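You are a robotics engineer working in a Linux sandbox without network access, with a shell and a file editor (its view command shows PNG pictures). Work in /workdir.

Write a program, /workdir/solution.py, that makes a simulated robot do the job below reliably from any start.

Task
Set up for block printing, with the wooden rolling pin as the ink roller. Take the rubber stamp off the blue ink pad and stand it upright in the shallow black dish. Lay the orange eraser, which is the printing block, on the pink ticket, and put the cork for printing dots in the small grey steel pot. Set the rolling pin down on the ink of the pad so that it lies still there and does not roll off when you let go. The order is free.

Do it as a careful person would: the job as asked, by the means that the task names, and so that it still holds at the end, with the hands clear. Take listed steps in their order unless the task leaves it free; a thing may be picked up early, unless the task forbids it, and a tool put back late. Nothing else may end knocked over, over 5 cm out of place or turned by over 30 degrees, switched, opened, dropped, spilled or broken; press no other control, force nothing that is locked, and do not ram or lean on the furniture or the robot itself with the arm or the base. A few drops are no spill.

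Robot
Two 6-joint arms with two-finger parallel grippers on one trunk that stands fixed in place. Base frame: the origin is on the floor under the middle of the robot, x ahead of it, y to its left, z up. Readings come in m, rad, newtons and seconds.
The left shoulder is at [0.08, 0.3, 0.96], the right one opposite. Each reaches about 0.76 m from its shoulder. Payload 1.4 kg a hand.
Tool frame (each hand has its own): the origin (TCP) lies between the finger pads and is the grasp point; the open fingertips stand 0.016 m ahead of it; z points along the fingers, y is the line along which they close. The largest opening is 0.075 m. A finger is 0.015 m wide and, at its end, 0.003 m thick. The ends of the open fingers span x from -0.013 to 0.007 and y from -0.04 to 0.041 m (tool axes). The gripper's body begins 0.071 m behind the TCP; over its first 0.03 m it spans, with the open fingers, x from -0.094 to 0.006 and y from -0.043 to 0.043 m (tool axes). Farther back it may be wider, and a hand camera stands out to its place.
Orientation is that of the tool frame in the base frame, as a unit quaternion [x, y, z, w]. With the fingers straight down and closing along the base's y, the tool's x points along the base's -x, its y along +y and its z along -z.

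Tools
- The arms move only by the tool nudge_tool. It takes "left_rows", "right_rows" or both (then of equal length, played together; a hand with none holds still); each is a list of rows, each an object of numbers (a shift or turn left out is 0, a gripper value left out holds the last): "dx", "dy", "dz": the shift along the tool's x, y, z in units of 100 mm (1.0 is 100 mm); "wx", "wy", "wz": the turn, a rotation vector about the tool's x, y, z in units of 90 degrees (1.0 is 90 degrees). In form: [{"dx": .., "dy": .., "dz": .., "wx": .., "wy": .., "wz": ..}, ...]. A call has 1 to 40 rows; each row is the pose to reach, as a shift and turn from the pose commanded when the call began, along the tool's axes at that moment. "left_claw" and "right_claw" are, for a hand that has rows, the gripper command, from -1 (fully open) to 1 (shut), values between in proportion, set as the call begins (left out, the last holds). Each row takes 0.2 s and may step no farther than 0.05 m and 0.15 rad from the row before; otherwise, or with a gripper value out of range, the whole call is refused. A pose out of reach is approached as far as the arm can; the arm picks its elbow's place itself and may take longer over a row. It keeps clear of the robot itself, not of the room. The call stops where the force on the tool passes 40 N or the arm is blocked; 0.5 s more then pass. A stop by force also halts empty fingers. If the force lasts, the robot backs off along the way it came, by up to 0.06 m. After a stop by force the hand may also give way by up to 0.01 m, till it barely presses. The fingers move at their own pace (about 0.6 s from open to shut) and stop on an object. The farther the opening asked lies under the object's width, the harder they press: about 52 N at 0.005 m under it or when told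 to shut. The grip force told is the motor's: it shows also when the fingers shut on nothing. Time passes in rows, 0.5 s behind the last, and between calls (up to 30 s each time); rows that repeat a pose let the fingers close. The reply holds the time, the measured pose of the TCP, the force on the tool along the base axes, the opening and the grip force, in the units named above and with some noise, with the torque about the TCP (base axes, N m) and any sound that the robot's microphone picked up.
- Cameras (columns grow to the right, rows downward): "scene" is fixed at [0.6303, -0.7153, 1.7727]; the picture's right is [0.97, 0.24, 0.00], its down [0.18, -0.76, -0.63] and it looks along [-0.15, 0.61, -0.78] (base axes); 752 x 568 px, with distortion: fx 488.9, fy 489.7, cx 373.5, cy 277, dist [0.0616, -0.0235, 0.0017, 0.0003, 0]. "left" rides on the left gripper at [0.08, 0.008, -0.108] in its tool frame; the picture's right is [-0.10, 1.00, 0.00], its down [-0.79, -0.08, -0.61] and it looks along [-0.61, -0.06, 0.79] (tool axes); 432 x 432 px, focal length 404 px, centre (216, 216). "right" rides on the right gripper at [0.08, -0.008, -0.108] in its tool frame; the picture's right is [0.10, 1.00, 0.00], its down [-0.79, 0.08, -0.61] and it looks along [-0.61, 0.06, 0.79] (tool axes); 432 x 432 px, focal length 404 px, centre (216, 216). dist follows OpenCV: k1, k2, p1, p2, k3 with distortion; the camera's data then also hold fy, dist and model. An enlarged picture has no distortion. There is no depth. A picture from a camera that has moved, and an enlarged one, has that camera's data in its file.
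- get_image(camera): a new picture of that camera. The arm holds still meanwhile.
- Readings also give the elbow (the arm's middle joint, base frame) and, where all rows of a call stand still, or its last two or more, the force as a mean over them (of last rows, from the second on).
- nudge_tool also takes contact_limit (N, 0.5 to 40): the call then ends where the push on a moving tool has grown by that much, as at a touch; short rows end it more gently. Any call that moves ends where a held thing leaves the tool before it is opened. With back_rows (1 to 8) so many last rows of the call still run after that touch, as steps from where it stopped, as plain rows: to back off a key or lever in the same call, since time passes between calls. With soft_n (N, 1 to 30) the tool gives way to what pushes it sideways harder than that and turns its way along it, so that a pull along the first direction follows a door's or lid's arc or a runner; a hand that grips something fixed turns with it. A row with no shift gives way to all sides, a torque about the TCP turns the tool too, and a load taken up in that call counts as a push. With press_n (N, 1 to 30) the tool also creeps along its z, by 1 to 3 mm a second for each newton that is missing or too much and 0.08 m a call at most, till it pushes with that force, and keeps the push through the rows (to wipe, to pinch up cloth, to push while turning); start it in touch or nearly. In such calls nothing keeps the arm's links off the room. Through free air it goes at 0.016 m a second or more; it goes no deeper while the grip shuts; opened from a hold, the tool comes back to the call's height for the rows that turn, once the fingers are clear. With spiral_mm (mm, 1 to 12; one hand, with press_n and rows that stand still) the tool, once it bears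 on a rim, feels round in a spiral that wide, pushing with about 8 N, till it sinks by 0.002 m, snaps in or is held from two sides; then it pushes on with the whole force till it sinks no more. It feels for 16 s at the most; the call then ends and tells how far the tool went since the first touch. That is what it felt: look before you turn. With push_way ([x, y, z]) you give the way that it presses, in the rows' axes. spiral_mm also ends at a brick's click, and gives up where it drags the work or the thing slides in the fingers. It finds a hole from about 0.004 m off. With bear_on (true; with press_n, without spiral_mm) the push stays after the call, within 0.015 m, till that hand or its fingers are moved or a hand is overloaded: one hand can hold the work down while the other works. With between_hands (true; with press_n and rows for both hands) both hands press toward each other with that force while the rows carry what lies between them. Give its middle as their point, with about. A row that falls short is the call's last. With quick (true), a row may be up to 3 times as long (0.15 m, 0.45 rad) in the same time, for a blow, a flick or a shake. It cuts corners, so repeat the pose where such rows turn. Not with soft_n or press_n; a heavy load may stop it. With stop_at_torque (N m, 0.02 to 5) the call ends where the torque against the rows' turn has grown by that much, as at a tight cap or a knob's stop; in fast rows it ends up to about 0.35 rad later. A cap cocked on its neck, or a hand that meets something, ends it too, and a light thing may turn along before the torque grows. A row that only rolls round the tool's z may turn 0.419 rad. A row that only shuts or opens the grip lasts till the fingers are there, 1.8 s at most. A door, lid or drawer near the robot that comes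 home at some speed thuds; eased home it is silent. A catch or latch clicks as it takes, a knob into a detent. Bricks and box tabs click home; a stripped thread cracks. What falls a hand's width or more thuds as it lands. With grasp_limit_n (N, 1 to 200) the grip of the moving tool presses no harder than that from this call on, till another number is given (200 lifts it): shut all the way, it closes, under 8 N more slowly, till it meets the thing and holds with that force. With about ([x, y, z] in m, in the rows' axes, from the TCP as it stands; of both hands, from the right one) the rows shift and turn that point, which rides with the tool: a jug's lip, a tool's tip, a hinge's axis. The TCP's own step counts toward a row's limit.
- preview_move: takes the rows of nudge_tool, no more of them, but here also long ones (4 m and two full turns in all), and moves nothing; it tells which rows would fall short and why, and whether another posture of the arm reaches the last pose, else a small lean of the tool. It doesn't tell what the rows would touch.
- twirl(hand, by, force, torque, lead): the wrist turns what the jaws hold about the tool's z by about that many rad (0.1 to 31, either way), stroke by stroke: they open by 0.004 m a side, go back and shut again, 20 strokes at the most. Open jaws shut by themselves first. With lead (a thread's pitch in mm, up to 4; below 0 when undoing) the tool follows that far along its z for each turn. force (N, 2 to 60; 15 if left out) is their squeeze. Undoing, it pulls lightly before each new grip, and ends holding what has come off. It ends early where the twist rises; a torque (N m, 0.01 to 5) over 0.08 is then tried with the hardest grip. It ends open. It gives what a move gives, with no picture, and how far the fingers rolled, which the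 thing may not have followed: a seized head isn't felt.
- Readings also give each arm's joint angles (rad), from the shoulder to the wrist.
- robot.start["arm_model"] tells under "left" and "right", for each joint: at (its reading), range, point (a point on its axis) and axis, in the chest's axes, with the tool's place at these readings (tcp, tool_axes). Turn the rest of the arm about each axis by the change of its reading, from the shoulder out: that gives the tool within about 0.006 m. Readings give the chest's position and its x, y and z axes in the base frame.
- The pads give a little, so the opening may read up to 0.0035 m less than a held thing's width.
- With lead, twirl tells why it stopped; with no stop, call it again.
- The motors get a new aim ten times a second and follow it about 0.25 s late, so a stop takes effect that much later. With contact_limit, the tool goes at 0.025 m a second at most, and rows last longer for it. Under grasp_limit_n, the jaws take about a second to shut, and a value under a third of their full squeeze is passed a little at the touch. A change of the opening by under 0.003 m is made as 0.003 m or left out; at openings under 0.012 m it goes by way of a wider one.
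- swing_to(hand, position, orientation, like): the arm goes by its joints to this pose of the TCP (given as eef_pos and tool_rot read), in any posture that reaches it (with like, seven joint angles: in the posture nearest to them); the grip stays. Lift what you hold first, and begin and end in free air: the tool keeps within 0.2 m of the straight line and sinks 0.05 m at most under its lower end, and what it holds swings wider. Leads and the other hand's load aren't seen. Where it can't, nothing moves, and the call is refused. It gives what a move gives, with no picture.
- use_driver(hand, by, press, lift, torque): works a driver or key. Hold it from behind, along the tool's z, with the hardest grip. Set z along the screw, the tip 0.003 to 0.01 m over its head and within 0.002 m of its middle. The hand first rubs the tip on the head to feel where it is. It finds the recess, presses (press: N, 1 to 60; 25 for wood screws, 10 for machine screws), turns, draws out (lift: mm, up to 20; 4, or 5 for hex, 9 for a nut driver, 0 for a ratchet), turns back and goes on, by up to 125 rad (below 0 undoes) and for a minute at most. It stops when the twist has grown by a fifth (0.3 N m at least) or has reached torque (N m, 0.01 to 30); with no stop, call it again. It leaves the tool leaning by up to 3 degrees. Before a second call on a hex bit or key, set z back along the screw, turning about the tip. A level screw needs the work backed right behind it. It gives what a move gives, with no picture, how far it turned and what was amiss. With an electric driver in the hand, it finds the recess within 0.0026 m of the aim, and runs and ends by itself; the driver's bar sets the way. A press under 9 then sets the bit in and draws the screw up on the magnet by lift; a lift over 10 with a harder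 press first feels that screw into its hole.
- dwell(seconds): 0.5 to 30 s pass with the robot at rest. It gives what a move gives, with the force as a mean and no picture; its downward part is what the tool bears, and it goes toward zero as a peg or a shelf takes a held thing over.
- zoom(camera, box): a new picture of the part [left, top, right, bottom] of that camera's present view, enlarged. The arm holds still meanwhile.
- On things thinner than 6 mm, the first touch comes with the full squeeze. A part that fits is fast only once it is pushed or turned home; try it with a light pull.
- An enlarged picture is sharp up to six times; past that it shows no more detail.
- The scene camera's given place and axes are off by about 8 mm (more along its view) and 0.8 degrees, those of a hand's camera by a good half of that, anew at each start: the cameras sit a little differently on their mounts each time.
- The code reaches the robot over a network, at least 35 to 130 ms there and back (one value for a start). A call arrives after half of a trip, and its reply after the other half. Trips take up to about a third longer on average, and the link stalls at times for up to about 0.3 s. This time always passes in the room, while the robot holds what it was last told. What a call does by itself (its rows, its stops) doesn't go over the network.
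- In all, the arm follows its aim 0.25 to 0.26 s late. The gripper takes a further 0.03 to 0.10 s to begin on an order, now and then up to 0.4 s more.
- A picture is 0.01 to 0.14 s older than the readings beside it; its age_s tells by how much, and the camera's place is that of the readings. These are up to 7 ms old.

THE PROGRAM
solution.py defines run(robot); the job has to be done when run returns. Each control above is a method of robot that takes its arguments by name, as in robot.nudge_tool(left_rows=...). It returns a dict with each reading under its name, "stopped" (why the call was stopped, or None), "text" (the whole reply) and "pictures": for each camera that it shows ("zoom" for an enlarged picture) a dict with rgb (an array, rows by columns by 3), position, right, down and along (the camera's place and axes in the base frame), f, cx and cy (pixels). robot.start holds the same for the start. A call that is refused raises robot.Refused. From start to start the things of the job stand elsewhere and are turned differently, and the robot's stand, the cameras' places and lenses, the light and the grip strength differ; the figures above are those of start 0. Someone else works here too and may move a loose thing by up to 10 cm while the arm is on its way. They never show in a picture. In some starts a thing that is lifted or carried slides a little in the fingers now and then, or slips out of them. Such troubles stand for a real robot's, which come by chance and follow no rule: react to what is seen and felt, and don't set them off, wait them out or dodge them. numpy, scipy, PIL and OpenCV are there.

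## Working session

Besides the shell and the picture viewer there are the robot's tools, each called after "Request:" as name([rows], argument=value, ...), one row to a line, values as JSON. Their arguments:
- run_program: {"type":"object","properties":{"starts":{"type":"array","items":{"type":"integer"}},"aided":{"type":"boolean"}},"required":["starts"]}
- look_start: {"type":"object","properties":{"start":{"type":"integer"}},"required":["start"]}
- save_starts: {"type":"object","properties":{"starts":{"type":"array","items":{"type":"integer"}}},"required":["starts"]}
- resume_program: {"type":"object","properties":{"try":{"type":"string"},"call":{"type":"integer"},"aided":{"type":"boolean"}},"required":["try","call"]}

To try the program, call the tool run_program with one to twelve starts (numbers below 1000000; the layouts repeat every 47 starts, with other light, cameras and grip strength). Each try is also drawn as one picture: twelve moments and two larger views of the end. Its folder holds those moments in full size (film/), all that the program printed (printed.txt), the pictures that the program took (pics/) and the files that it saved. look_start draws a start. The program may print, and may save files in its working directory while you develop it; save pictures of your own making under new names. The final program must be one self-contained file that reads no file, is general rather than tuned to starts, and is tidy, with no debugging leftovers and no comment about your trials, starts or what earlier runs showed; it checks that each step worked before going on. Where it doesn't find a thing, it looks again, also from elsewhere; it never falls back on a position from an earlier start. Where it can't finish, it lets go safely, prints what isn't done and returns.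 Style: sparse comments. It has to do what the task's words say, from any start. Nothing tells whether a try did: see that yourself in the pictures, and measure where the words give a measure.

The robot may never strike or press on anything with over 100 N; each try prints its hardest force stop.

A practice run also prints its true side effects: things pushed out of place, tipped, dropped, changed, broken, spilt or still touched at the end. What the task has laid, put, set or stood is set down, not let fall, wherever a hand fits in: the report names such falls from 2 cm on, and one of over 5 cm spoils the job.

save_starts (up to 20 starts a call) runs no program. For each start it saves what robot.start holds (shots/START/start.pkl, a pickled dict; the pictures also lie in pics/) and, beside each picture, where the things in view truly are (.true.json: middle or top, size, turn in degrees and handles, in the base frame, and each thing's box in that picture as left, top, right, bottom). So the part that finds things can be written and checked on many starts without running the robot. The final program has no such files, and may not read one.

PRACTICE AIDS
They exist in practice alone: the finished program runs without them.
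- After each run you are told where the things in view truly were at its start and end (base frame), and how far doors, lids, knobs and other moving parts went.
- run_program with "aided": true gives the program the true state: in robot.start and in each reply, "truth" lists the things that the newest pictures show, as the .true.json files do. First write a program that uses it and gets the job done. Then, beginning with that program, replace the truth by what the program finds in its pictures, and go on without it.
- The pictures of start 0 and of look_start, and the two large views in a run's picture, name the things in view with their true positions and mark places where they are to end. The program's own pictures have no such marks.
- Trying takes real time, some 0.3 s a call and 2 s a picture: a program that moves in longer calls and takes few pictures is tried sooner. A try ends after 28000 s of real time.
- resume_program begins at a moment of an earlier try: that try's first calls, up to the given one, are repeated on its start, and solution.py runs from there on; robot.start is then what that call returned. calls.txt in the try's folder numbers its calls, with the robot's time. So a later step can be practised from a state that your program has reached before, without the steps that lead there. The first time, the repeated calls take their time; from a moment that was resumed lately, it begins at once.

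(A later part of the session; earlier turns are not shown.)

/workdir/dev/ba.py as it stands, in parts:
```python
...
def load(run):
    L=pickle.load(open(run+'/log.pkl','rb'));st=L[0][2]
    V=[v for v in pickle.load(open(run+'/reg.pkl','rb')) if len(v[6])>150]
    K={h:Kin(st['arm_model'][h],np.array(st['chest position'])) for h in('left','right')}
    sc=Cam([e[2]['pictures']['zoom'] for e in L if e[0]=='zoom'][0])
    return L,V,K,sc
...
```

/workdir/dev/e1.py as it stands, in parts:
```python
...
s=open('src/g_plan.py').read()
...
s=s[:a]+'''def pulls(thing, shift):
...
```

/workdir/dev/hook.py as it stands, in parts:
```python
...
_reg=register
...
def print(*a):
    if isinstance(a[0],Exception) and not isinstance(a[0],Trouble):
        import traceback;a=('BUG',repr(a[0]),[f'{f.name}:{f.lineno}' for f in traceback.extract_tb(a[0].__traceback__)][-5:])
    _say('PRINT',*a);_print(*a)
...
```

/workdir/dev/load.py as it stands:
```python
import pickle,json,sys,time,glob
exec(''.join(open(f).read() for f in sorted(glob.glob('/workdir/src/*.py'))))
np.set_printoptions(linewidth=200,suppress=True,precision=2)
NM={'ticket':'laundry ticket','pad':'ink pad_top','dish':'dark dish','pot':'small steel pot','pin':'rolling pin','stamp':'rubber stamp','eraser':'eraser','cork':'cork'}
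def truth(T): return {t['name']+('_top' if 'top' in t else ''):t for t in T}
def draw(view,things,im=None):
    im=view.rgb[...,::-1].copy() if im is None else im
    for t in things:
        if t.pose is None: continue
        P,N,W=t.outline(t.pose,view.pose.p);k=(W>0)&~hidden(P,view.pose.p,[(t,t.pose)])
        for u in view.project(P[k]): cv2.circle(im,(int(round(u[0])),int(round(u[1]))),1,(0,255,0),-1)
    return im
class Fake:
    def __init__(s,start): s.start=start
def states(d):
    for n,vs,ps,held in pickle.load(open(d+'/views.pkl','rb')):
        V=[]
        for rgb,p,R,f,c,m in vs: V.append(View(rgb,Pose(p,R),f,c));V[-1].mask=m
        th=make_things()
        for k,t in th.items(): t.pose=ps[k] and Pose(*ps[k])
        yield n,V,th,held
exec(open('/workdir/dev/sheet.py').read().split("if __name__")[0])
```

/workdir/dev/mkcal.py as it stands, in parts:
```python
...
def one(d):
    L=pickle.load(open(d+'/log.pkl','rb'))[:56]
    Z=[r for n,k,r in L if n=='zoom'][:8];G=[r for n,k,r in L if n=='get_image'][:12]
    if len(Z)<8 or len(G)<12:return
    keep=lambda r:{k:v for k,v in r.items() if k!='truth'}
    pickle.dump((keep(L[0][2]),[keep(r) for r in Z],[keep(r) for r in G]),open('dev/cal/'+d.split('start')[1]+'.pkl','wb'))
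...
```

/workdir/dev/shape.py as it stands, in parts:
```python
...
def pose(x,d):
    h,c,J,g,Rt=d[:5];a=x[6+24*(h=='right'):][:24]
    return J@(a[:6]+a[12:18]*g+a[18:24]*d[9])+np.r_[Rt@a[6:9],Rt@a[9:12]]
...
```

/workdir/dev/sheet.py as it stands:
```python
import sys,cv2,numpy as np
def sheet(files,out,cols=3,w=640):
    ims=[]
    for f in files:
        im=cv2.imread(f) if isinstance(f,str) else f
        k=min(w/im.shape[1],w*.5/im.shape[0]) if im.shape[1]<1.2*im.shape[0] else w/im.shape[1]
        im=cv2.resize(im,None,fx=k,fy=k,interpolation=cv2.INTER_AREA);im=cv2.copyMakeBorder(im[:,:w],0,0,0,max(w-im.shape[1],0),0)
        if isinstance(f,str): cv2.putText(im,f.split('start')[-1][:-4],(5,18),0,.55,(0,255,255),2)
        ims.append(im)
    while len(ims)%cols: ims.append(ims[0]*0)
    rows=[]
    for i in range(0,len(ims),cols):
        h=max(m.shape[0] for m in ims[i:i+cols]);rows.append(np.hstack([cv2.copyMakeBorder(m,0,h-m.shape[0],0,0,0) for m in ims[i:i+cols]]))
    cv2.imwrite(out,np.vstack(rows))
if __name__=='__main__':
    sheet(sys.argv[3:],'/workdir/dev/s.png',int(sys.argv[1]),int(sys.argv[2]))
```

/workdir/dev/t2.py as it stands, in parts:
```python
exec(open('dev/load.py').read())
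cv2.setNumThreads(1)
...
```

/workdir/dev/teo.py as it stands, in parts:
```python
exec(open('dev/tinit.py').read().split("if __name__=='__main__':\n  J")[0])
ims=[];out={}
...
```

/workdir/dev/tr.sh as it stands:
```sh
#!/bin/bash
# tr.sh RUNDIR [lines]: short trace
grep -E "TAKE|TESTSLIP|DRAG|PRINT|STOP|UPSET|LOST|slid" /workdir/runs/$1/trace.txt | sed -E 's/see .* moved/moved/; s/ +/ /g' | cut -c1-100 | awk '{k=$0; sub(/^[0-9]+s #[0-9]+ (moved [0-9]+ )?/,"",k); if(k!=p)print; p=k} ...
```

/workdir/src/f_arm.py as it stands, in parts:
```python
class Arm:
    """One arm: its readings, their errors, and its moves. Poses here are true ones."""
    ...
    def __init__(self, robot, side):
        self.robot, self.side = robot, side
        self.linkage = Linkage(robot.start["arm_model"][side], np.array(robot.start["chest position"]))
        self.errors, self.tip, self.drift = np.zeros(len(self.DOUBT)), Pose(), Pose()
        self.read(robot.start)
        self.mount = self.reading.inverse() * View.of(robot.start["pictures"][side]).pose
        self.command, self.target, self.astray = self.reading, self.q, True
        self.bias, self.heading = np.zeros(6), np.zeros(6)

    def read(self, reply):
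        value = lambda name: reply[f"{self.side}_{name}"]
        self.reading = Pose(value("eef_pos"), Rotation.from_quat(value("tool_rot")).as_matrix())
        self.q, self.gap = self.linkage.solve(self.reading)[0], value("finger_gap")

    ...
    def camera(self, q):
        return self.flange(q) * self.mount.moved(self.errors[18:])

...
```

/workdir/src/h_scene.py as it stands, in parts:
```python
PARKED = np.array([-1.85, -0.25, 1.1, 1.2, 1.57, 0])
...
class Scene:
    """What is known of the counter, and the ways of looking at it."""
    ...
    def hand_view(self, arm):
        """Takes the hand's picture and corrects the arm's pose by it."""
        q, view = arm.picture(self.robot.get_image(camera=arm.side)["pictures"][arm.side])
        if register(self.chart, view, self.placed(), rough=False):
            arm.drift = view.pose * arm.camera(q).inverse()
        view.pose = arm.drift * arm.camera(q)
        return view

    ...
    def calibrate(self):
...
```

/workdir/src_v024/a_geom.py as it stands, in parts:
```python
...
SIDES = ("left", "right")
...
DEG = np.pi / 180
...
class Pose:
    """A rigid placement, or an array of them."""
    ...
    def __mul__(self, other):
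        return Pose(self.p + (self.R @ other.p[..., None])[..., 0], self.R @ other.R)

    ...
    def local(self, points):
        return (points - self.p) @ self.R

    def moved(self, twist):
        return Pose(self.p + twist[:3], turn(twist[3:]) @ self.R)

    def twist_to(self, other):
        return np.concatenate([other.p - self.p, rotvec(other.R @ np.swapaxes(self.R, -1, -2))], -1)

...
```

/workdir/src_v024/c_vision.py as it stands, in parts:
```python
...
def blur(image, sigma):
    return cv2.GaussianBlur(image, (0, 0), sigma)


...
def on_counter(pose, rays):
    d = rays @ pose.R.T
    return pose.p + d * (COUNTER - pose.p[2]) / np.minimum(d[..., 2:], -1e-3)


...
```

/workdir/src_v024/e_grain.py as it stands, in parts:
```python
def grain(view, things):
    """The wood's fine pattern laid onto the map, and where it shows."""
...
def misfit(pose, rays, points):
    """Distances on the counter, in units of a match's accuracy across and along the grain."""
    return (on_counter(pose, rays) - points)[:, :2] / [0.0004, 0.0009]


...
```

View /workdir/dev/s.png

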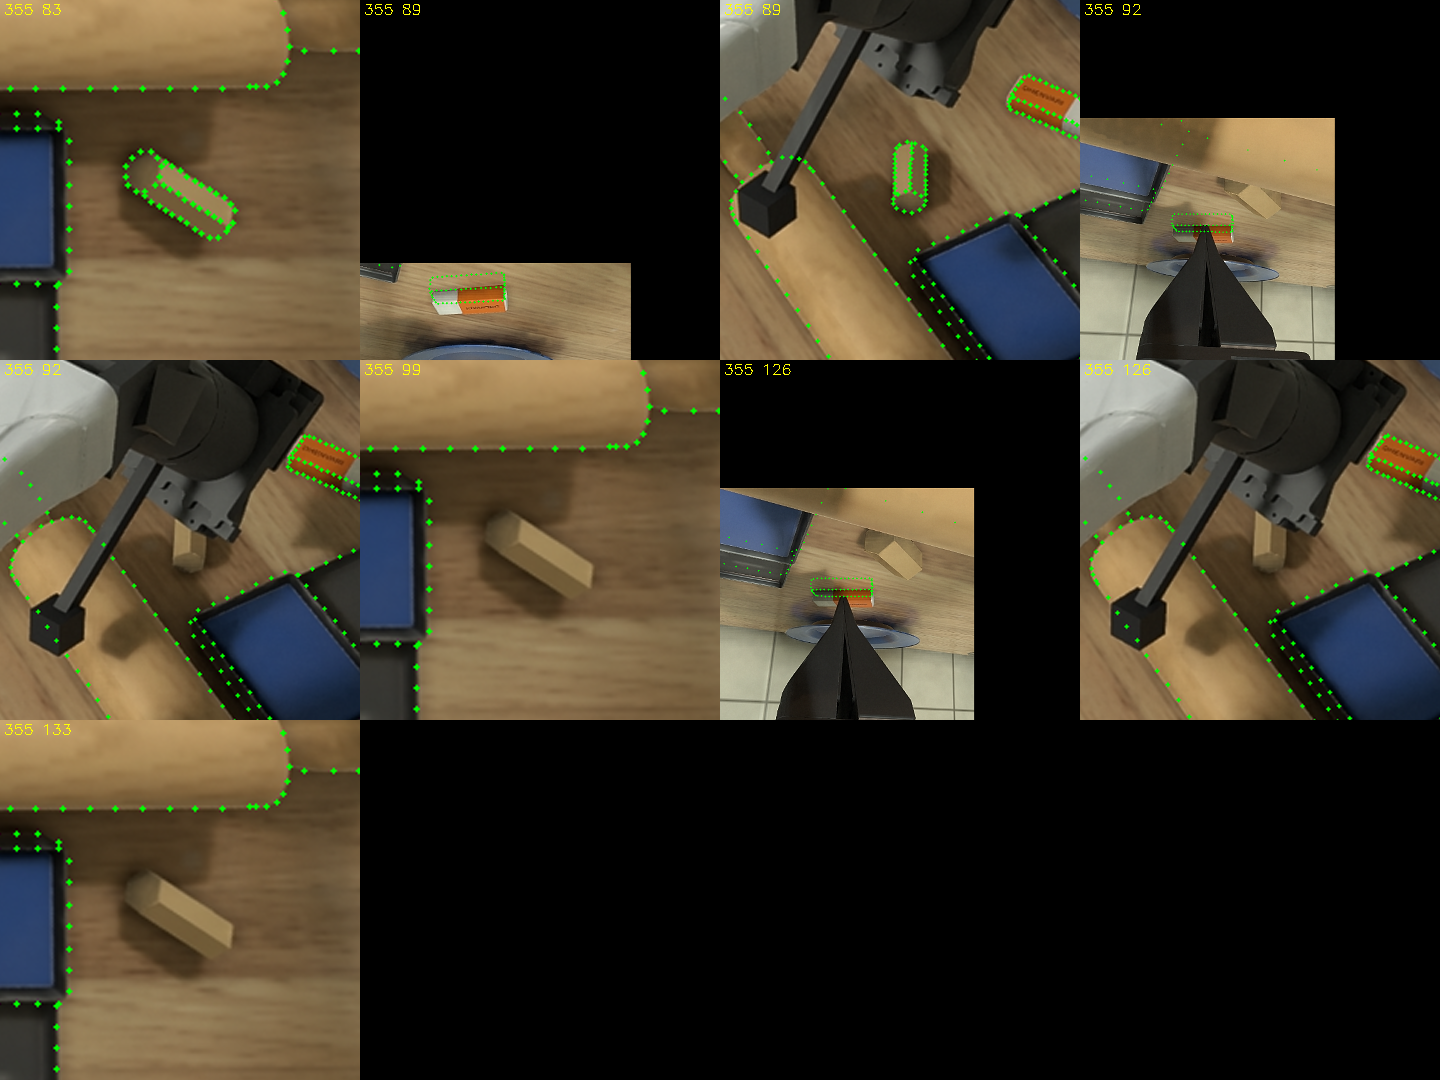

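```bash
cd /workdir; grep -n "calibrated\|reg" runs/025_start355/trace.txt | cut -c1-150 | head -50; echo; grep -n "calibrated\|reg" runs/024_start355/trace.txt | cut -c1-150 | head -20; dev/tr.sh 024_start355; cat dev/sees.py
```

```text
2:120s #48 calibrated tips [array([-0.5, -0.5, -4.6]), array([ 0.5, -0.5, -2.4])]
6:136s #57   reg None [0. 0. 0. 0. 0. 0.]
8:139s #60   reg None [0. 0. 0. 0. 0. 0.]
12:145s #65   reg None [0. 0. 0. 0. 0. 0.]
28:203s #88   reg None [0. 0. 0. 0. 0. 0.]
30:207s #91   reg None [0. 0. 0. 0. 0. 0.]
34:236s #104   reg 233 [-0.5 -0.  -0.9  0.  -0.1 -0.2]
37:263s #113   reg 606 [ 0.6 -0.  -8.8 -0.3  0.2 -0.1]
41:297s #122   reg None [0. 0. 0. 0. 0. 0.]
43:300s #125   reg None [0. 0. 0. 0. 0. 0.]
47:330s #138   reg 222 [-0.4 -0.  -1.1 -0.  -0.  -0.2]
50:356s #147   reg 620 [ 0.9  0.1 -9.1 -0.3  0.2 -0.1]
54:390s #156   reg 168 [ 0.8 -1.2 -0.8  0.1  0.2  0.1]
56:393s #159   reg None [0. 0. 0. 0. 0. 0.]
60:400s #165   reg 29 [-1.4 -2.6 -0.4  0.1  0.2 -0.1]
76:453s #188   reg 569 [ 1.5  0.6  0.2 -0.   0.  -0.1]
78:457s #191   reg 374 [ 0.7  0.7 -0.1 -0.  -0.  -0.1]
82:462s #196   reg 250 [ 0.8  0.6 -0.4  0.   0.  -0. ]
91:510s #216   reg None [0. 0. 0. 0. 0. 0.]
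93:513s #219   reg None [0. 0. 0. 0. 0. 0.]
99:544s #233   reg 383 [1.1 0.1 0.4 0.1 0.2 0.1]
101:547s #236   reg 310 [1.1 0.3 0.6 0.1 0.1 0.1]
105:554s #242   reg 167 [ 0.3 -0.9 -0.4  0.1  0.2 -0.3]
122:612s #269   reg 842 [-2.5 -0.2  0.7  0.2 -0.1 -0.3]
124:615s #272   reg 165 [-2.2  0.7 -0.1  0.2 -0.  -0. ]
128:621s #277   reg 61 [-2.8  2.2 -0.5  0.2  0.2  0.2]
142:673s #302   reg 854 [-1.2 -0.4 -5.6  0.1 -0.1 -0.2]
144:678s #304   reg 735 [-1.2 -2.3  2.9  0.5 -0.9  0. ]
146:704s #313   reg 700 [ 0.8  0.1 -1.7  0.1 -0.1  0.2]
148:708s #315   reg 686 [-0.5 -0.8 -1.4  0.1 -0.1 -0. ]
150:736s #324   reg 312 [ 0.3  0.6 -5.6  0.2 -0.1 -0.1]
152:747s #327   reg 652 [-0.5  3.2 -0.4  0.5 -0.   0.4]
154:774s #336   reg 765 [ 0.9  0.7 -1.3 -0.2 -0.1  0.2]
156:778s #338   reg 294 [-0.1  0.6 -0.8 -0.1 -0.1  0. ]
158:805s #347   reg 296 [-1.7  3.  -7.3  0.7  0.   0.2]
160:817s #351   reg 217 [ 0.5  4.1 -1.8  0.5  0.   0.1]
162:844s #360   reg 548 [ 0.9 -0.3 -1.1  0.  -0.1 -0.1]
164:848s #362   reg 439 [-0.1  0.7 -2.   0.  -0.2 -0.1]
166:858s #365   reg 393 [ 0.8  1.6 -1.2 -0.  -0.1  0.3]
168:871s #369   reg 238 [ 0.6  1.4 -2.5 -0.  -0.1 -0.1]
174:902s #382   reg 1096 [ 0.8  0.4 -0.5  0.   0.1  0.1]
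176:906s #385   reg 592 [ 0.6  0.3 -1.2 -0.   0.   0.1]
180:914s #392   reg 412 [-0.4 -1.3 -1.9  0.   0.1 -0.1]
189:925s #399   reg 861 [-0.  -1.  -1.2  0.1 -0.  -0.2]
193:930s #404   reg 461 [-0.2 -0.6 -1.5  0.1  0.1 -0.2]
199:949s #413   reg 201 [-0.6 -0.4 -0.5 -0.1  0.  -0.2]
203:978s #426   reg 869 [-1.1 -0.4 -5.8  0.1 -0.1 -0.2]
205:982s #428   reg 730 [-1.4 -2.1  2.5  0.5 -0.9  0. ]
207:1009s #437   reg 713 [ 0.7 -0.3 -1.   0.1 -0.1  0. ]
209:1013s #439   reg 601 [-0.4 -1.  -1.7  0.  -0.   0. ]

2:95s #39   reg None [0. 0. 0. 0. 0. 0.]
3:121s #48 calibrated tips [array([-1. ,  0. , -4.1]), array([-1.2,  1.2, -2.4])]
7:137s #57   reg 391 [-1.5  1.6 -0.7 -0.5 -0.5  0.3]
9:140s #60   reg 228 [-2.4  1.2 -0.6 -0.5 -0.4  0.2]
13:146s #65   reg 152 [-1.7  2.8 -1.9 -0.4 -0.6  0.5]
22:158s #73   reg 69 [-1.5  1.5  2.2  0.1 -0.6  0.3]
27:165s #79   reg 42 [-0.4  0.1  1.   0.1 -0.5  0.1]
37:222s #104   reg 715 [-1.8  0.8 -0.6 -0.4 -0.6  0.2]
39:225s #107   reg 264 [-1.8 -0.5 -1.1 -0.4 -0.6  0.1]
43:231s #112   reg None [0. 0. 0. 0. 0. 0.]
52:277s #131   reg 879 [ 0.7  0.4  0.2  0.  -0.1  0. ]
54:280s #134   reg 586 [ 0.9  0.3 -0.1  0.  -0.1 -0. ]
58:287s #140   reg 260 [ 1.1  0.3 -0.6  0.  -0.1 -0. ]
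67:336s #160   reg 634 [ 0.5  0.9 -0.   0.1 -0.2  0.2]
69:340s #163   reg 292 [ 0.3  0.5 -0.8  0.1 -0.2  0.2]
73:344s #167   reg 220 [-1.2 -1.7 -0.4  0.1 -0.1 -0.1]
82:361s #177   reg 846 [-0.6 -0.9 -0.6 -0.2 -0.2 -0.2]
86:368s #183   reg 547 [-0.5 -0.1 -0.9 -0.1 -0.3 -0.1]
92:388s #193   reg 210 [-0.   0.6 -0.9  0.1  0.   0.1]
98:420s #206   reg 566 [ 1.   0.4  0.9  0.  -0.1 -0. ]
121s #52 TAKE stamp right 1.2/1.3 h-30 l0 t50 [ 594.2 -138.7 982.9] gap 55
158s #74 slid [ 0.6 -0. 3.8 0. -0. 0. ]
196s #99 DRAG cork right 4.2 h-0 l0 t40 [588.2 -60.8 930.9] [ 0. 40. 0.]
254s #126 DRAG cork left 2.9 h15 l-40 t20 [590.9 -37.9 929. ] [-10.4 38.6 0. ]
312s #154 TAKE cork left 4.5/5.1 h88 l-16 t-20 [569.5 17.1 934.1] gap 51
388s #193 moved 1 LOST ['cork']
402s #201 DRAG eraser left 14.0 h60 l-55 t10 [695.6 -1.5 938.1] [-103.9 60. 0. ]
458s #228 TAKE eraser left 3.6/3.6 h-50 l8 t50 [639.8 19.5 928.4] gap 44
500s #253 slid [-4.1 0. 2.9 -0. 0. 0. ]
530s #273 TAKE pin right 0.3/2.9 h-90 l7 t-20 [ 499.1 -133.3 938.9] gap 75
569s #295 slid [-1.3 0. 12.7 0. -1.7 0. ]
import cv2,numpy as np,sys
ims=[cv2.imread(f'runs/{sys.argv[1]}/see{int(n):03d}.jpg') for n in sys.argv[2:]]
ims=[cv2.resize(i,(int(i.shape[1]*330/i.shape[0]),330)) for i in ims];w=max(i.shape[1] for i in ims)
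ims=[np.pad(i,((0,0),(0,w-i.shape[1]),(0,0))) for i in ims]
if len(ims)%2:ims.append(ims[0]*0)
cv2.imwrite('dev/s.png',np.vstack([np.hstack(ims[i:i+2]) for i in range(0,len(ims),2)]))
```

```bash
cd /workdir; ls dev/*.py | tr '\n' ' '; cat > dev/tcal.py <<'EOF'
exec(open('dev/load.py').read())
cv2.setNumThreads(1)
class Rep:
    Refused=KeyError
    def __init__(s,d):
        if d.endswith('.pkl'):s.start,s.Z,s.G=pickle.load(open(d,'rb'));return
        L=pickle.load(open(d+'/log.pkl','rb'));s.start=L[0][2]
        s.Z=[r for n,k,r in L if n=='zoom'];s.G=[r for n,k,r in L if n=='get_image']
    def zoom(s,**k):return s.Z.pop(0)
    def get_image(s,**k):return s.G.pop(0)
Arm.follow=lambda *a:None
_adj=adjust
def adjust(scene,arms,shots):
    x=_adj(scene,arms,shots);print('scene',x*np.repeat([1e3,1/DEG],3));m=Pose([0,0,.135])
    for arm,q,view,(rays,points) in shots:
        c=arm.camera(q);g=misfit(c,rays,on_counter(scene.moved(x),scene.local(points)))
        print(' ',arm.side,len(rays),'rms',np.sqrt((g**2).mean(0)),'view-model',(c*m).twist_to(view.pose*m)*np.repeat([1e3,1/DEG],3),'spread',np.ptp(points,axis=0)[:2]*1e3)
    for a in arms:print(a.side,(a.errors/(Arm.DOUBT+1e-9)).round(1))
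    return x
if __name__=='__main__':
  for d in sys.argv[1:]:
    R=Rep(d);S=Scene(R)
    for a in S.arms:a.q=PARKED;a.gap=.075
    S.calibrate()
EOF
python3 dev/tcal.py runs/025_start355 runs/024_start355
```

```text
dev/ba.py dev/ba2.py dev/base.py dev/crop.py dev/e1.py dev/ed.py dev/fing.py dev/fing2.py dev/fr.py dev/hook.py dev/kin.py dev/load.py dev/mkcal.py dev/mkcases.py dev/mont.py dev/mos.py dev/msum.py dev/p1.py dev/p2.py dev/p3.py dev/reach.py dev/rect.py dev/reg.py dev/replay.py dev/sees.py dev/shape.py dev/sheet.py dev/t1.py dev/t2.py dev/tcal.py dev/tcases.py dev/tchg.py dev/tcol.py dev/tdr.py dev/tdrag.py dev/tdrop.py dev/te.py dev/teo.py dev/teo2.py dev/tfall.py dev/tfall2.py dev/tfall3.py dev/tfall4.py dev/tfall5.py dev/tfall6.py dev/tfind.py dev/tinit.py dev/tinit2.py dev/tlag.py dev/tlink.py dev/tlost.py dev/tmodel.py dev/tmodel2.py dev/tmove.py dev/tpath.py dev/tpin.py dev/tplan.py dev/tpot.py dev/tpot2.py dev/tq.py dev/ts.py dev/tsee.py dev/tsee2.py dev/tslip.py dev/ttrue.py dev/where.py scene [11.66 -1.65  0.02 -0.67  0.01  0.78]
  left 560 rms [3.79 2.52] view-model [ 4.26 14.68  1.86 -0.    0.2  -0.81] spread [430.28 512.46]
  left 454 rms [1.93 0.93] view-model [-0.39 15.25  3.23  0.02  0.14 -1.21] spread [329.64 361.4 ]
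  left 872 rms [1.05 3.35] view-model [-2.25 17.15  9.    0.19  0.38 -1.02] spread [369.79 492.32]
  left 739 rms [2.51 2.18] view-model [ 0.   17.19  9.46  0.17  0.5  -1.26] spread [410.37 533.41]
  left 768 rms [1.25 1.15] view-model [-1.66 13.51  5.99  0.33  0.28 -0.58] spread [419.46 493.09]
  left 780 rms [0.83 1.71] view-model [-3.29 13.23  6.22  0.4   0.22 -0.7 ] spread [459.2  511.59]
  right 704 rms [9.92 1.74] view-model [-3.72  8.33 -1.06  0.77 -0.51 -1.49] spread [450.64 460.79]
  right 493 rms [6.43 4.45] view-model [-5.49  9.78 -0.72 -0.18 -0.73 -0.96] spread [330.79 400.87]
  right 99 rms [14.76  2.55] view-model [ 2.89  8.18  8.61  0.72  1.65 -0.43] spread [481.08 420.9 ]
  right 760 rms [2.7  3.87] view-model [-6.42 11.96  4.83  0.2   0.22 -0.74] spread [380.61 520.69]
  right 514 rms [17.91  3.11] view-model [-6.12 13.06  6.46  0.06 -0.16 -1.24] spread [460.24 442.47]
  right 612 rms [6.24 4.73] view-model [-7.75 11.78  6.51  0.05 -0.04 -1.13] spread [449.87 462.54]
left [-1.1  0.1 -0.3 -0.5 -0.2  0.9 -0.   0.8  0.2  0.3  0.6  0.1  0.8  0.7 -0.2  1.1 -0.5  0.  -0.5 -1.1 -0.4  0.2 -0.   0.1]
right [ 0.7  4.1 -2.  -0.6  0.6 -0.1 -0.  -6.9 -0.4 -1.   1.  -0.2 -0.8 -0.7  1.7 -1.9  0.5 -0.   0.8 -1.2 -1.  -1.3 -0.3  0.2]
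scene [ 8.19 -3.73  0.66 -0.62  0.21  0.42]
  left 554 rms [4.66 3.07] view-model [ 5.4  18.3   1.98  0.08  0.14 -0.33] spread [440.66 512.57]
  left 454 rms [3.31 1.06] view-model [ 1.83 18.97  3.23  0.01  0.05 -0.73] spread [340.19 372.41]
  left 876 rms [0.68 3.31] view-model [-1.53 19.77  8.82  0.21  0.33 -0.54] spread [379.86 492.28]
  left 739 rms [2.76 2.65] view-model [ 0.73 19.91  9.58  0.25  0.43 -0.79] spread [400.3  532.49]
  left 761 rms [1.15 1.17] view-model [-0.04 16.05  5.95  0.41  0.17 -0.1 ] spread [419.43 491.93]
  left 781 rms [1.3  2.19] view-model [-1.24 15.72  6.01  0.5   0.11 -0.17] spread [459.35 512.  ]
  right 684 rms [3.9 1.8] view-model [ 2.59 13.25  2.12  0.14 -0.09 -0.6 ] spread [440.38 459.8 ]
  right 488 rms [13.4   2.83] view-model [-1.42 15.2   2.29 -0.5  -0.09  0.06] spread [339.46 401.78]
  right 757 rms [16.35  2.63] view-model [-3.91 13.32  3.37  0.32 -0.61 -0.67] spread [380.6  520.83]
  right 529 rms [6.95 1.69] view-model [-3.9  18.47  2.24 -0.29 -0.36 -0.47] spread [460.07 441.35]
  right 129 rms [20.31  3.48] view-model [ 2.05  8.24  4.27  1.88  1.18 -0.37] spread [451.16 482.81]
left [-0.6  0.1 -0.4 -0.4 -0.2  0.9 -0.   1.3  0.1  0.2  0.5  0.2  0.3  0.7 -0.1  0.6 -0.5  0.  -0.5 -1.1 -0.4  0.1  0.   0.1]
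right [ 0.9 -2.8 -1.  -0.7  1.   0.2 -0.   2.1  1.2  0.8 -1.2 -1.9 -0.4 -0.7 -2.1  1.3  1.  -0.   0.4 -0.4 -1.2  0.3  0.4  0.1]
```

```bash
cd /workdir; cat > dev/mkshots.py <<'EOF'
exec(open('dev/tcal.py').read().split("_adj=adjust")[0])
import os
os.makedirs('dev/shots',exist_ok=True)
class Done(Exception):pass
def adjust(scene,arms,shots):
    pickle.dump((R.start['arm_model'],{k:v for k,v in R.start.items() if k not in('pictures','truth')},{s:{k:v for k,v in p.items() if k!='rgb'} for s,p in R.start['pictures'].items()},(scene.p,scene.R),[(a.side,q,v.pose.p,v.pose.R,m) for a,q,v,m in shots]),open(f'dev/shots/{name}.pkl','wb'));raise Done
for d in sys.argv[1:]:
    name=os.path.basename(d).replace('.pkl','')
    if os.path.exists(f'dev/shots/{name}.pkl'):continue
    R=Rep(d);S=Scene(R)
    for a in S.arms:a.q=PARKED;a.gap=.075
    try:S.calibrate()
    except Done:pass
EOF
ls dev/cal/*.pkl runs/02[345]*/log.pkl | sed 's#/log.pkl##' > /tmp/all.txt; wc -l /tmp/all.txt; time (cat /tmp/all.txt | OMP_NUM_THREADS=1 OPENBLAS_NUM_THREADS=1 xargs -P2 -n5 python3 dev/mkshots.py); ls dev/shots | wc -l
```

```text
60 /tmp/all.txt
60
real	6m3.616s
user	11m53.098s
sys	0m4.348s
```

```bash
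cd /workdir; cat > dev/tadj.py <<'EOF'
exec(open('dev/load.py').read())
import os
cv2.setNumThreads(1)
def get(name):
    am,start,pics,sc,sh=pickle.load(open(f'dev/shots/{name}.pkl','rb'))
    start=dict(start,pictures={s:dict(p,rgb=np.zeros((16,16,3),np.uint8)) for s,p in pics.items()})
    R=Fake(start);arms=[Arm(R,s) for s in SIDES];V=namedtuple('V','pose')
    return Pose(*sc),arms,[(arms[SIDES.index(s)],q,V(Pose(p,Q)),m) for s,q,p,Q,m in sh]
def rms(scene,x,shot):
    arm,q,view,(rays,points)=shot;g=(on_counter(arm.camera(q),rays)-on_counter(scene.moved(x),scene.local(points)))[:,:2];return np.sqrt((g**2).sum(1).mean())*1e3
names=sorted(os.path.basename(f)[:-4] for f in glob.glob('dev/shots/*.pkl'))
if __name__=='__main__':
  for n in sys.argv[1:] or names:
    scene,arms,shots=get(n);x=adjust(scene,arms,shots)
    print(n[-12:],' | '.join(f"{abs(a.errors/(Arm.DOUBT+1e-9)).max():.1f} "+' '.join(f'{rms(scene,x,s):.0f}' for s in shots if s[0] is a)+f' n{min(len(s[3][0]) for s in shots if s[0] is a)}' for a in arms),flush=True)
EOF
time OMP_NUM_THREADS=1 python3 dev/tadj.py
```

```text
023_start332 2.9 2 1 4 2 1 1 n401 | 1.7 3 1 4 3 1 2 n303
023_start340 1.7 2 2 4 2 1 2 n556 | 2.0 2 1 4 2 1 1 n288
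024_start329 1.3 2 1 4 2 1 1 n307 | 1.4 2 1 3 1 1 2 n406
024_start333 2.4 2 1 4 2 1 2 n544 | 2.5 3 1 5 3 1 1 n418
024_start336 1.9 2 1 5 2 2 1 n480 | 1.6 3 1 4 2 2 2 n538
024_start344 1.5 3 1 5 3 1 2 n571 | 1.3 2 1 4 2 1 2 n550
024_start355 1.3 3 2 3 3 1 2 n454 | 2.8 2 6 7 3 9 n129
024_start358 1.3 3 1 4 2 1 1 n473 | 1.4 2 1 5 3 1 2 n489
024_start360 1.2 2 1 4 2 1 1 n642 | 1.8 3 1 4 2 1 2 n469
024_start374 1.8 3 1 4 2 1 2 n720 | 1.9 1 2 1 1 n760
025_start329 1.3 3 1 4 2 1 1 n307 | 1.4 2 1 3 2 1 2 n412
025_start355 1.1 3 1 3 2 1 2 n454 | 6.9 4 5 6 4 8 5 n99
100 1.0 3 1 5 3 1 2 n608 | 1.6 3 1 5 3 1 2 n573
101 1.3 2 1 4 2 2 2 n494 | 1.3 3 1 4 3 1 2 n398
102 1.4 2 1 3 2 1 2 n446 | 1.3 3 2 4 2 1 2 n488
103 2.2 2 1 5 3 1 2 n541 | 2.6 4 1 5 3 1 2 n398
105 1.7 2 2 4 2 1 2 n482 | 2.0 3 1 4 2 1 2 n498
106 1.4 2 1 3 2 1 1 n491 | 1.8 2 1 4 3 1 2 n531
107 1.0 2 1 4 3 1 1 n554 | 1.4 3 1 5 2 1 1 n502
108 1.3 2 1 4 3 1 1 n545 | 1.3 3 1 4 2 2 2 n541
111 1.8 3 1 4 3 2 2 n255 | 2.1 3 1 3 2 1 2 n314
112 1.4 2 1 5 3 2 2 n445 | 2.0 3 4 6 3 1 3 n150
141 1.9 3 1 4 2 1 1 n310 | 2.1 2 1 4 2 1 2 n420
158 1.2 3 1 4 2 1 1 n303 | 2.2 3 1 4 2 2 2 n356
170 1.5 3 1 4 2 1 2 n448 | 1.6 2 1 5 3 1 2 n571
173 2.1 3 1 4 3 2 2 n572 | 1.3 3 1 4 3 1 2 n516
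176 1.3 2 1 3 2 2 2 n548 | 1.6 2 1 4 2 1 2 n472
183 2.5 3 1 5 2 1 n233 | 3.2 2 1 4 2 1 1 n344
185 1.1 3 1 4 3 1 2 n431 | 2.8 3 3 3 3 n98
188 1.3 2 1 3 2 1 2 n452 | 1.4 3 2 4 2 1 2 n438
191 1.3 3 1 4 2 1 2 n485 | 1.9 3 1 4 2 1 2 n519
192 1.2 2 1 4 2 1 1 n514 | 1.2 2 1 4 2 2 1 n489
193 1.5 2 1 4 2 1 n505 | 2.1 2 1 4 2 2 2 n360
195 1.2 2 1 4 3 2 2 n452 | 1.6 3 1 4 2 1 2 n548
203 1.4 3 1 4 2 1 2 n525 | 1.5 2 1 4 3 1 1 n527
214 1.1 2 1 3 2 1 2 n445 | 1.4 2 1 4 2 1 1 n428
217 1.3 2 1 4 3 1 2 n425 | 1.3 3 1 6 3 1 2 n472
233 1.8 2 1 4 2 1 2 n651 | 1.4 2 1 5 3 2 1 n546
240 1.7 3 1 4 2 1 2 n528 | 3.1 3 1 3 2 1 2 n450
264 1.6 4 1 4 2 1 2 n467 | 1.6 3 1 5 2 2 2 n537
282 1.8 3 1 5 2 2 1 n510 | 1.6 3 1 4 2 2 2 n445
285 1.2 2 1 4 2 1 2 n553 | 2.0 3 1 4 3 1 2 n528
286 1.8 2 1 5 3 2 1 n536 | 1.0 3 1 4 3 1 1 n462
289 1.5 2 1 4 3 1 2 n438 | 1.7 3 1 4 3 1 2 n467
293 4.1 10 5 8 2 8 n139 | 1.4 2 2 4 2 1 1 n584
295 0.9 2 1 4 3 1 1 n543 | 1.5 2 1 4 2 1 1 n478
297 1.4 3 1 4 2 1 2 n468 | 0.9 3 1 5 2 1 2 n603
299 1.3 3 1 4 3 1 2 n279 | 1.7 3 1 4 2 1 2 n379
48 2.3 2 1 4 2 1 1 n440 | 0.9 2 1 4 3 1 1 n607
49 1.7 2 1 3 2 1 2 n502 | 1.0 3 1 4 2 1 2 n519
53 0.9 3 1 4 2 1 2 n638 | 0.9 3 1 5 3 1 2 n586
55 1.5 2 1 4 2 1 1 n448 | 1.5 2 1 4 2 2 2 n471
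57 3.1 2 1 4 3 1 2 n478 | 1.1 3 1 4 1 1 2 n489
58 1.7 3 1 5 2 1 2 n384 | 1.9 2 2 4 2 1 1 n436
61 1.1 3 1 3 2 1 2 n637 | 1.7 3 1 5 2 1 n627
62 1.2 3 1 5 2 1 2 n458 | 1.1 2 1 3 2 1 1 n520
63 1.3 2 1 5 3 1 2 n386 | 1.4 2 2 4 2 1 2 n566
73 1.4 2 1 4 2 1 1 n353 | 1.0 2 1 4 3 2 2 n392
92 1.1 3 1 5 2 1 2 n603 | 2.2 2 2 2 1 2 n595
96 1.9 2 1 4 3 1 1 n576 | 1.7 3 1 4 3 1 2 n451
real	0m33.561s
user	0m33.424s
sys	0m0.097s
```

```bash
cd /workdir; cat > dev/trough.py <<'EOF'
exec(open('dev/tcal.py').read().split("_adj=adjust")[0])
class Done(Exception):pass
def adjust(*a):raise Done
_gm=grain_matches;_reg=register;L=[]
def grain_matches(chart,view,things,half,reach,step):
    r=_gm(chart,view,things,half,reach,step);w=grain(view,things)[1];f=cv2.blur(w,(2*half+1,)*2);wide=half+reach
    L.append(((f[wide:-wide:step,wide:-wide:step]>.7).sum(),len(r[2]),(r[2]>.25).sum(),round(float(np.median(r[2])),2) if len(r[2]) else 0));return r
_con=consensus
def consensus(pose,rays,points):
    r=_con(pose,rays,points);L.append(f'agree {r[1].sum()}');return r
def register(chart,view,things,rough):
    L.clear();p=view.pose;r=_reg(chart,view,things,rough);m=Pose([0,0,.135])
    print('  ',len(r[0]) if r else None,str([x if isinstance(x,str) else tuple(map(float,x)) for x in (L[0],L[1],L[-1])]).replace('.0,',','),(p*m).twist_to(view.pose*m).__mul__(np.repeat([1e3,1/DEG],3)).round(0));return r
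for d in sys.argv[1:]:
    print(d);R=Rep(d);S=Scene(R)
    for a in S.arms:a.q=PARKED;a.gap=.075
    try:S.calibrate()
    except Done:pass
EOF
export OMP_NUM_THREADS=1; (python3 dev/trough.py runs/025_start355 runs/024_start355 dev/cal/293.pkl > /tmp/a.txt &  python3 dev/trough.py dev/cal/185.pkl dev/cal/112.pkl runs/024_start374 > /tmp/b.txt; wait); cat /tmp/a.txt /tmp/b.txt
```

```text
runs/025_start355
   560 [(413, 409, 406, 0.71), 'agree 247', (740, 620, 602, 0.76)] [ 4. 21.  3. -1. -0.  1.]
   454 [(318, 317, 315, 0.61), 'agree 251', (542, 485, 477, 0.71)] [ 2. 15. -1. -2. -1.  0.]
   872 [(630, 618, 615, 0.6), 'agree 502', (1114, 962, 946, 0.73)] [-2. 14.  7. -2. -1.  1.]
   739 [(493, 483, 481, 0.7), 'agree 444', (954, 831, 820, 0.75)] [ 9. 23. 18. -1.  1.  1.]
   768 [(480, 474, 472, 0.62), 'agree 426', (957, 838, 827, 0.72)] [ 9. 13. 13. -1. -1.  2.]
   780 [(511, 506, 505, 0.64), 'agree 452', (975, 871, 857, 0.72)] [ 7. 17. 16. -1. -0.  1.]
   704 [(429, 413, 405, 0.61), 'agree 361', (890, 751, 738, 0.75)] [ 9. 11. 14. -0. -3. -1.]
   493 [(277, 252, 252, 0.45), 'agree 44', (574, 521, 514, 0.73)] [-5. 15. 16.  1. -3. -1.]
   99 [(306, 270, 258, 0.45), 'agree 47', (664, 191, 149, 0.46)] [11. 14. 19.  1.  0. -0.]
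   760 [(444, 442, 442, 0.68), 'agree 402', (839, 785, 777, 0.77)] [-4. 11.  4. -1. -2. -1.]
   514 [(245, 226, 223, 0.48), 'agree 71', (616, 551, 535, 0.71)] [-2. 16. 11. -0. -3. -1.]
   612 [(348, 322, 309, 0.47), 'agree 83', (769, 654, 635, 0.72)] [-5. 18. 14.  0. -3. -2.]
runs/024_start355
   554 [(407, 403, 399, 0.7), 'agree 239', (737, 618, 594, 0.75)] [ 4. 21.  3. -1. -0.  1.]
   454 [(320, 316, 315, 0.62), 'agree 250', (542, 487, 479, 0.71)] [ 2. 15. -2. -2. -1.  0.]
   876 [(628, 615, 612, 0.59), 'agree 499', (1119, 964, 947, 0.73)] [-2. 14.  7. -2. -1.  1.]
   739 [(499, 489, 488, 0.7), 'agree 447', (964, 842, 824, 0.75)] [ 9. 23. 18. -1.  1.  1.]
   761 [(478, 472, 471, 0.62), 'agree 427', (960, 834, 827, 0.72)] [ 9. 12. 13. -1. -1.  2.]
   781 [(506, 497, 496, 0.64), 'agree 439', (974, 872, 859, 0.72)] [ 7. 17. 16. -1. -0.  1.]
   684 [(420, 404, 398, 0.6), 'agree 346', (880, 736, 721, 0.75)] [ 9. 10. 14. -0. -3. -1.]
   488 [(275, 246, 246, 0.45), 'agree 46', (574, 513, 503, 0.72)] [-5. 15. 16.  1. -3. -1.]
   None [(300, 272, 266, 0.45), 'agree 53', (715, 221, 189, 0.56)] [0. 0. 0. 0. 0. 0.]
   757 [(443, 440, 440, 0.69), 'agree 395', (837, 785, 779, 0.77)] [-4. 10.  4. -1. -2. -1.]
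   529 [(250, 233, 230, 0.49), 'agree 73', (627, 569, 553, 0.7)] [-2. 16. 11. -0. -3. -1.]
   129 [(348, 317, 304, 0.47), 'agree 85', (753, 257, 231, 0.65)] [ 1.  6. 16.  3. -1. -1.]
dev/cal/293.pkl
   522 [(364, 340, 326, 0.56), 'agree 198', (681, 577, 555, 0.75)] [-20.   1.  11.  -1.  -5.  -0.]
   512 [(425, 394, 386, 0.46), 'agree 130', (675, 589, 568, 0.68)] [-30.  -5.   5.  -2.  -3.  -0.]
   754 [(620, 575, 563, 0.47), 'agree 214', (968, 864, 841, 0.64)] [-28. -12.   4.  -1.  -4.  -1.]
   636 [(514, 489, 486, 0.51), 'agree 230', (808, 697, 680, 0.72)] [-25.  -4.   8.   1.  -5.  -0.]
   139 [(567, 538, 531, 0.44), 'agree 117', (1012, 318, 264, 0.56)] [-9. -3. 15. -3. -1. -1.]
   None [(580, 534, 520, 0.45), 'agree 96', (1116, 188, 134, 0.38)] [0. 0. 0. 0. 0. 0.]
   629 [(440, 405, 400, 0.58), 'agree 292', (798, 674, 652, 0.76)] [-11.   4.  10.   1.  -3.  -1.]
   584 [(378, 362, 360, 0.48), 'agree 191', (682, 621, 610, 0.69)] [-18.   3.   8.   2.  -2.  -0.]
   643 [(487, 471, 460, 0.48), 'agree 290', (768, 717, 699, 0.65)] [-15.   7.   5.   2.  -2.  -0.]
   862 [(567, 550, 550, 0.6), 'agree 464', (969, 915, 905, 0.73)] [-19.  -2.   0.   0.  -3.  -0.]
   622 [(461, 454, 449, 0.52), 'agree 327', (771, 705, 677, 0.67)] [-16.   2.   4.   1.  -3.  -0.]
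   707 [(573, 558, 554, 0.52), 'agree 388', (870, 778, 751, 0.68)] [-21.   3.   4.   1.  -2.  -0.]
dev/cal/185.pkl
   431 [(306, 299, 296, 0.69), 'agree 248', (596, 457, 449, 0.76)] [ 4. 15. -2. -1.  1.  3.]
   563 [(483, 477, 476, 0.63), 'agree 431', (764, 652, 636, 0.67)] [ 8. 11. -6. -1.  1.  2.]
   818 [(666, 664, 664, 0.61), 'agree 625', (995, 914, 900, 0.66)] [ 2.  6. -3. -1.  0.  2.]
   782 [(602, 599, 599, 0.65), 'agree 571', (1013, 885, 862, 0.71)] [ 7. 12.  6. -2.  2.  1.]
   829 [(651, 642, 638, 0.63), 'agree 575', (995, 900, 884, 0.7)] [ 7.  9.  3. -1.  2.  2.]
   777 [(658, 651, 647, 0.59), 'agree 558', (969, 870, 845, 0.66)] [ 8. 11.  1. -1.  2.  1.]
   500 [(476, 431, 423, 0.56), 'agree 216', (623, 530, 518, 0.79)] [ 11.   4. -17.  -3.   5.  -1.]
   641 [(479, 435, 427, 0.47), 'agree 155', (762, 685, 661, 0.75)] [ 18.   1. -12.  -5.   2.  -0.]
   388 [(275, 253, 229, 0.44), 'agree 122', (460, 419, 398, 0.7)] [16.  2. -6. -4.  3.  0.]
   None [(507, 460, 457, 0.48), 'agree 69', (849, 170, 121, 0.4)] [0. 0. 0. 0. 0. 0.]
   98 [(277, 258, 245, 0.45), 'agree 63', (385, 144, 125, 0.62)] [  8.  -8. -21.  -2.   3.   1.]
   None [(465, 396, 382, 0.44), 'agree 50', (789, 159, 107, 0.35)] [0. 0. 0. 0. 0. 0.]
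dev/cal/112.pkl
   445 [(387, 372, 371, 0.7), 'agree 303', (545, 474, 462, 0.77)] [-4.  8.  2.  2. -1. -3.]
   533 [(444, 434, 432, 0.52), 'agree 361', (637, 579, 567, 0.68)] [-5.  9.  0.  4.  1. -3.]
   808 [(693, 677, 675, 0.54), 'agree 597', (983, 891, 875, 0.66)] [-3.  9.  3.  3.  2. -3.]
   893 [(651, 647, 647, 0.65), 'agree 605', (1049, 949, 938, 0.72)] [-8. 10. -4.  1. -2. -3.]
   910 [(736, 728, 723, 0.58), 'agree 647', (1065, 984, 960, 0.69)] [-10.  14.  -3.   2.  -0.  -4.]
   761 [(652, 641, 639, 0.53), 'agree 524', (942, 835, 819, 0.67)] [-10.  13.  -7.   3.  -1.  -3.]
   765 [(515, 511, 499, 0.67), 'agree 453', (938, 816, 788, 0.76)] [-7.  1. 11. -0. -1. -4.]
   471 [(355, 327, 327, 0.42), 'agree 71', (583, 513, 501, 0.66)] [-21.   6.   9.   2.  -3.  -3.]
   150 [(510, 479, 462, 0.42), 'agree 122', (915, 367, 327, 0.63)] [-14.   9.  15.   3.  -2.  -3.]
   701 [(520, 514, 513, 0.66), 'agree 452', (871, 762, 747, 0.67)] [-21.  13.  -1.  -1.  -0.  -3.]
   513 [(453, 439, 435, 0.5), 'agree 252', (674, 577, 563, 0.68)] [-18.  16.   3.  -0.  -3.  -4.]
   580 [(478, 475, 466, 0.5), 'agree 308', (744, 643, 617, 0.64)] [-17.  17.   6.   1.  -2.  -4.]
runs/024_start374
   793 [(586, 578, 578, 0.78), 'agree 549', (908, 819, 812, 0.81)] [-5.  7.  4.  1.  1.  1.]
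   720 [(521, 520, 520, 0.76), 'agree 499', (789, 749, 741, 0.78)] [-9.  0.  1.  1.  0.  1.]
   931 [(675, 675, 673, 0.71), 'agree 647', (1057, 974, 951, 0.76)] [-11.  -2.   6.   1.   0.   0.]
   1020 [(718, 710, 709, 0.77), 'agree 679', (1113, 1050, 1040, 0.8)] [-5.  4.  8.  0.  2.  0.]
   970 [(715, 713, 711, 0.75), 'agree 684', (1085, 1001, 991, 0.77)] [-7.  0.  7.  1.  1.  1.]
   1039 [(754, 752, 752, 0.73), 'agree 722', (1159, 1073, 1062, 0.77)] [-7.  2.  3.  1.  1.  1.]
   803 [(669, 644, 634, 0.69), 'agree 567', (939, 834, 826, 0.8)] [ -1.  -3. -11.  -1.   1.   2.]
   None [(581, 512, 490, 0.45), 'agree 84', (835, 259, 233, 0.62)] [0. 0. 0. 0. 0. 0.]
   None [(529, 468, 455, 0.43), 'agree 45', (740, 110, 70, 0.3)] [0. 0. 0. 0. 0. 0.]
   1008 [(678, 678, 676, 0.75), 'agree 659', (1110, 1037, 1031, 0.78)] [-1. -2. -5.  1.  0.  2.]
   760 [(653, 585, 576, 0.48), 'agree 177', (855, 802, 796, 0.74)] [ -3. -11. -11.  -1.   3.   3.]
   891 [(828, 760, 742, 0.5), 'agree 394', (1004, 934, 929, 0.77)] [  0.  -8. -17.  -2.   2.   3.]
```

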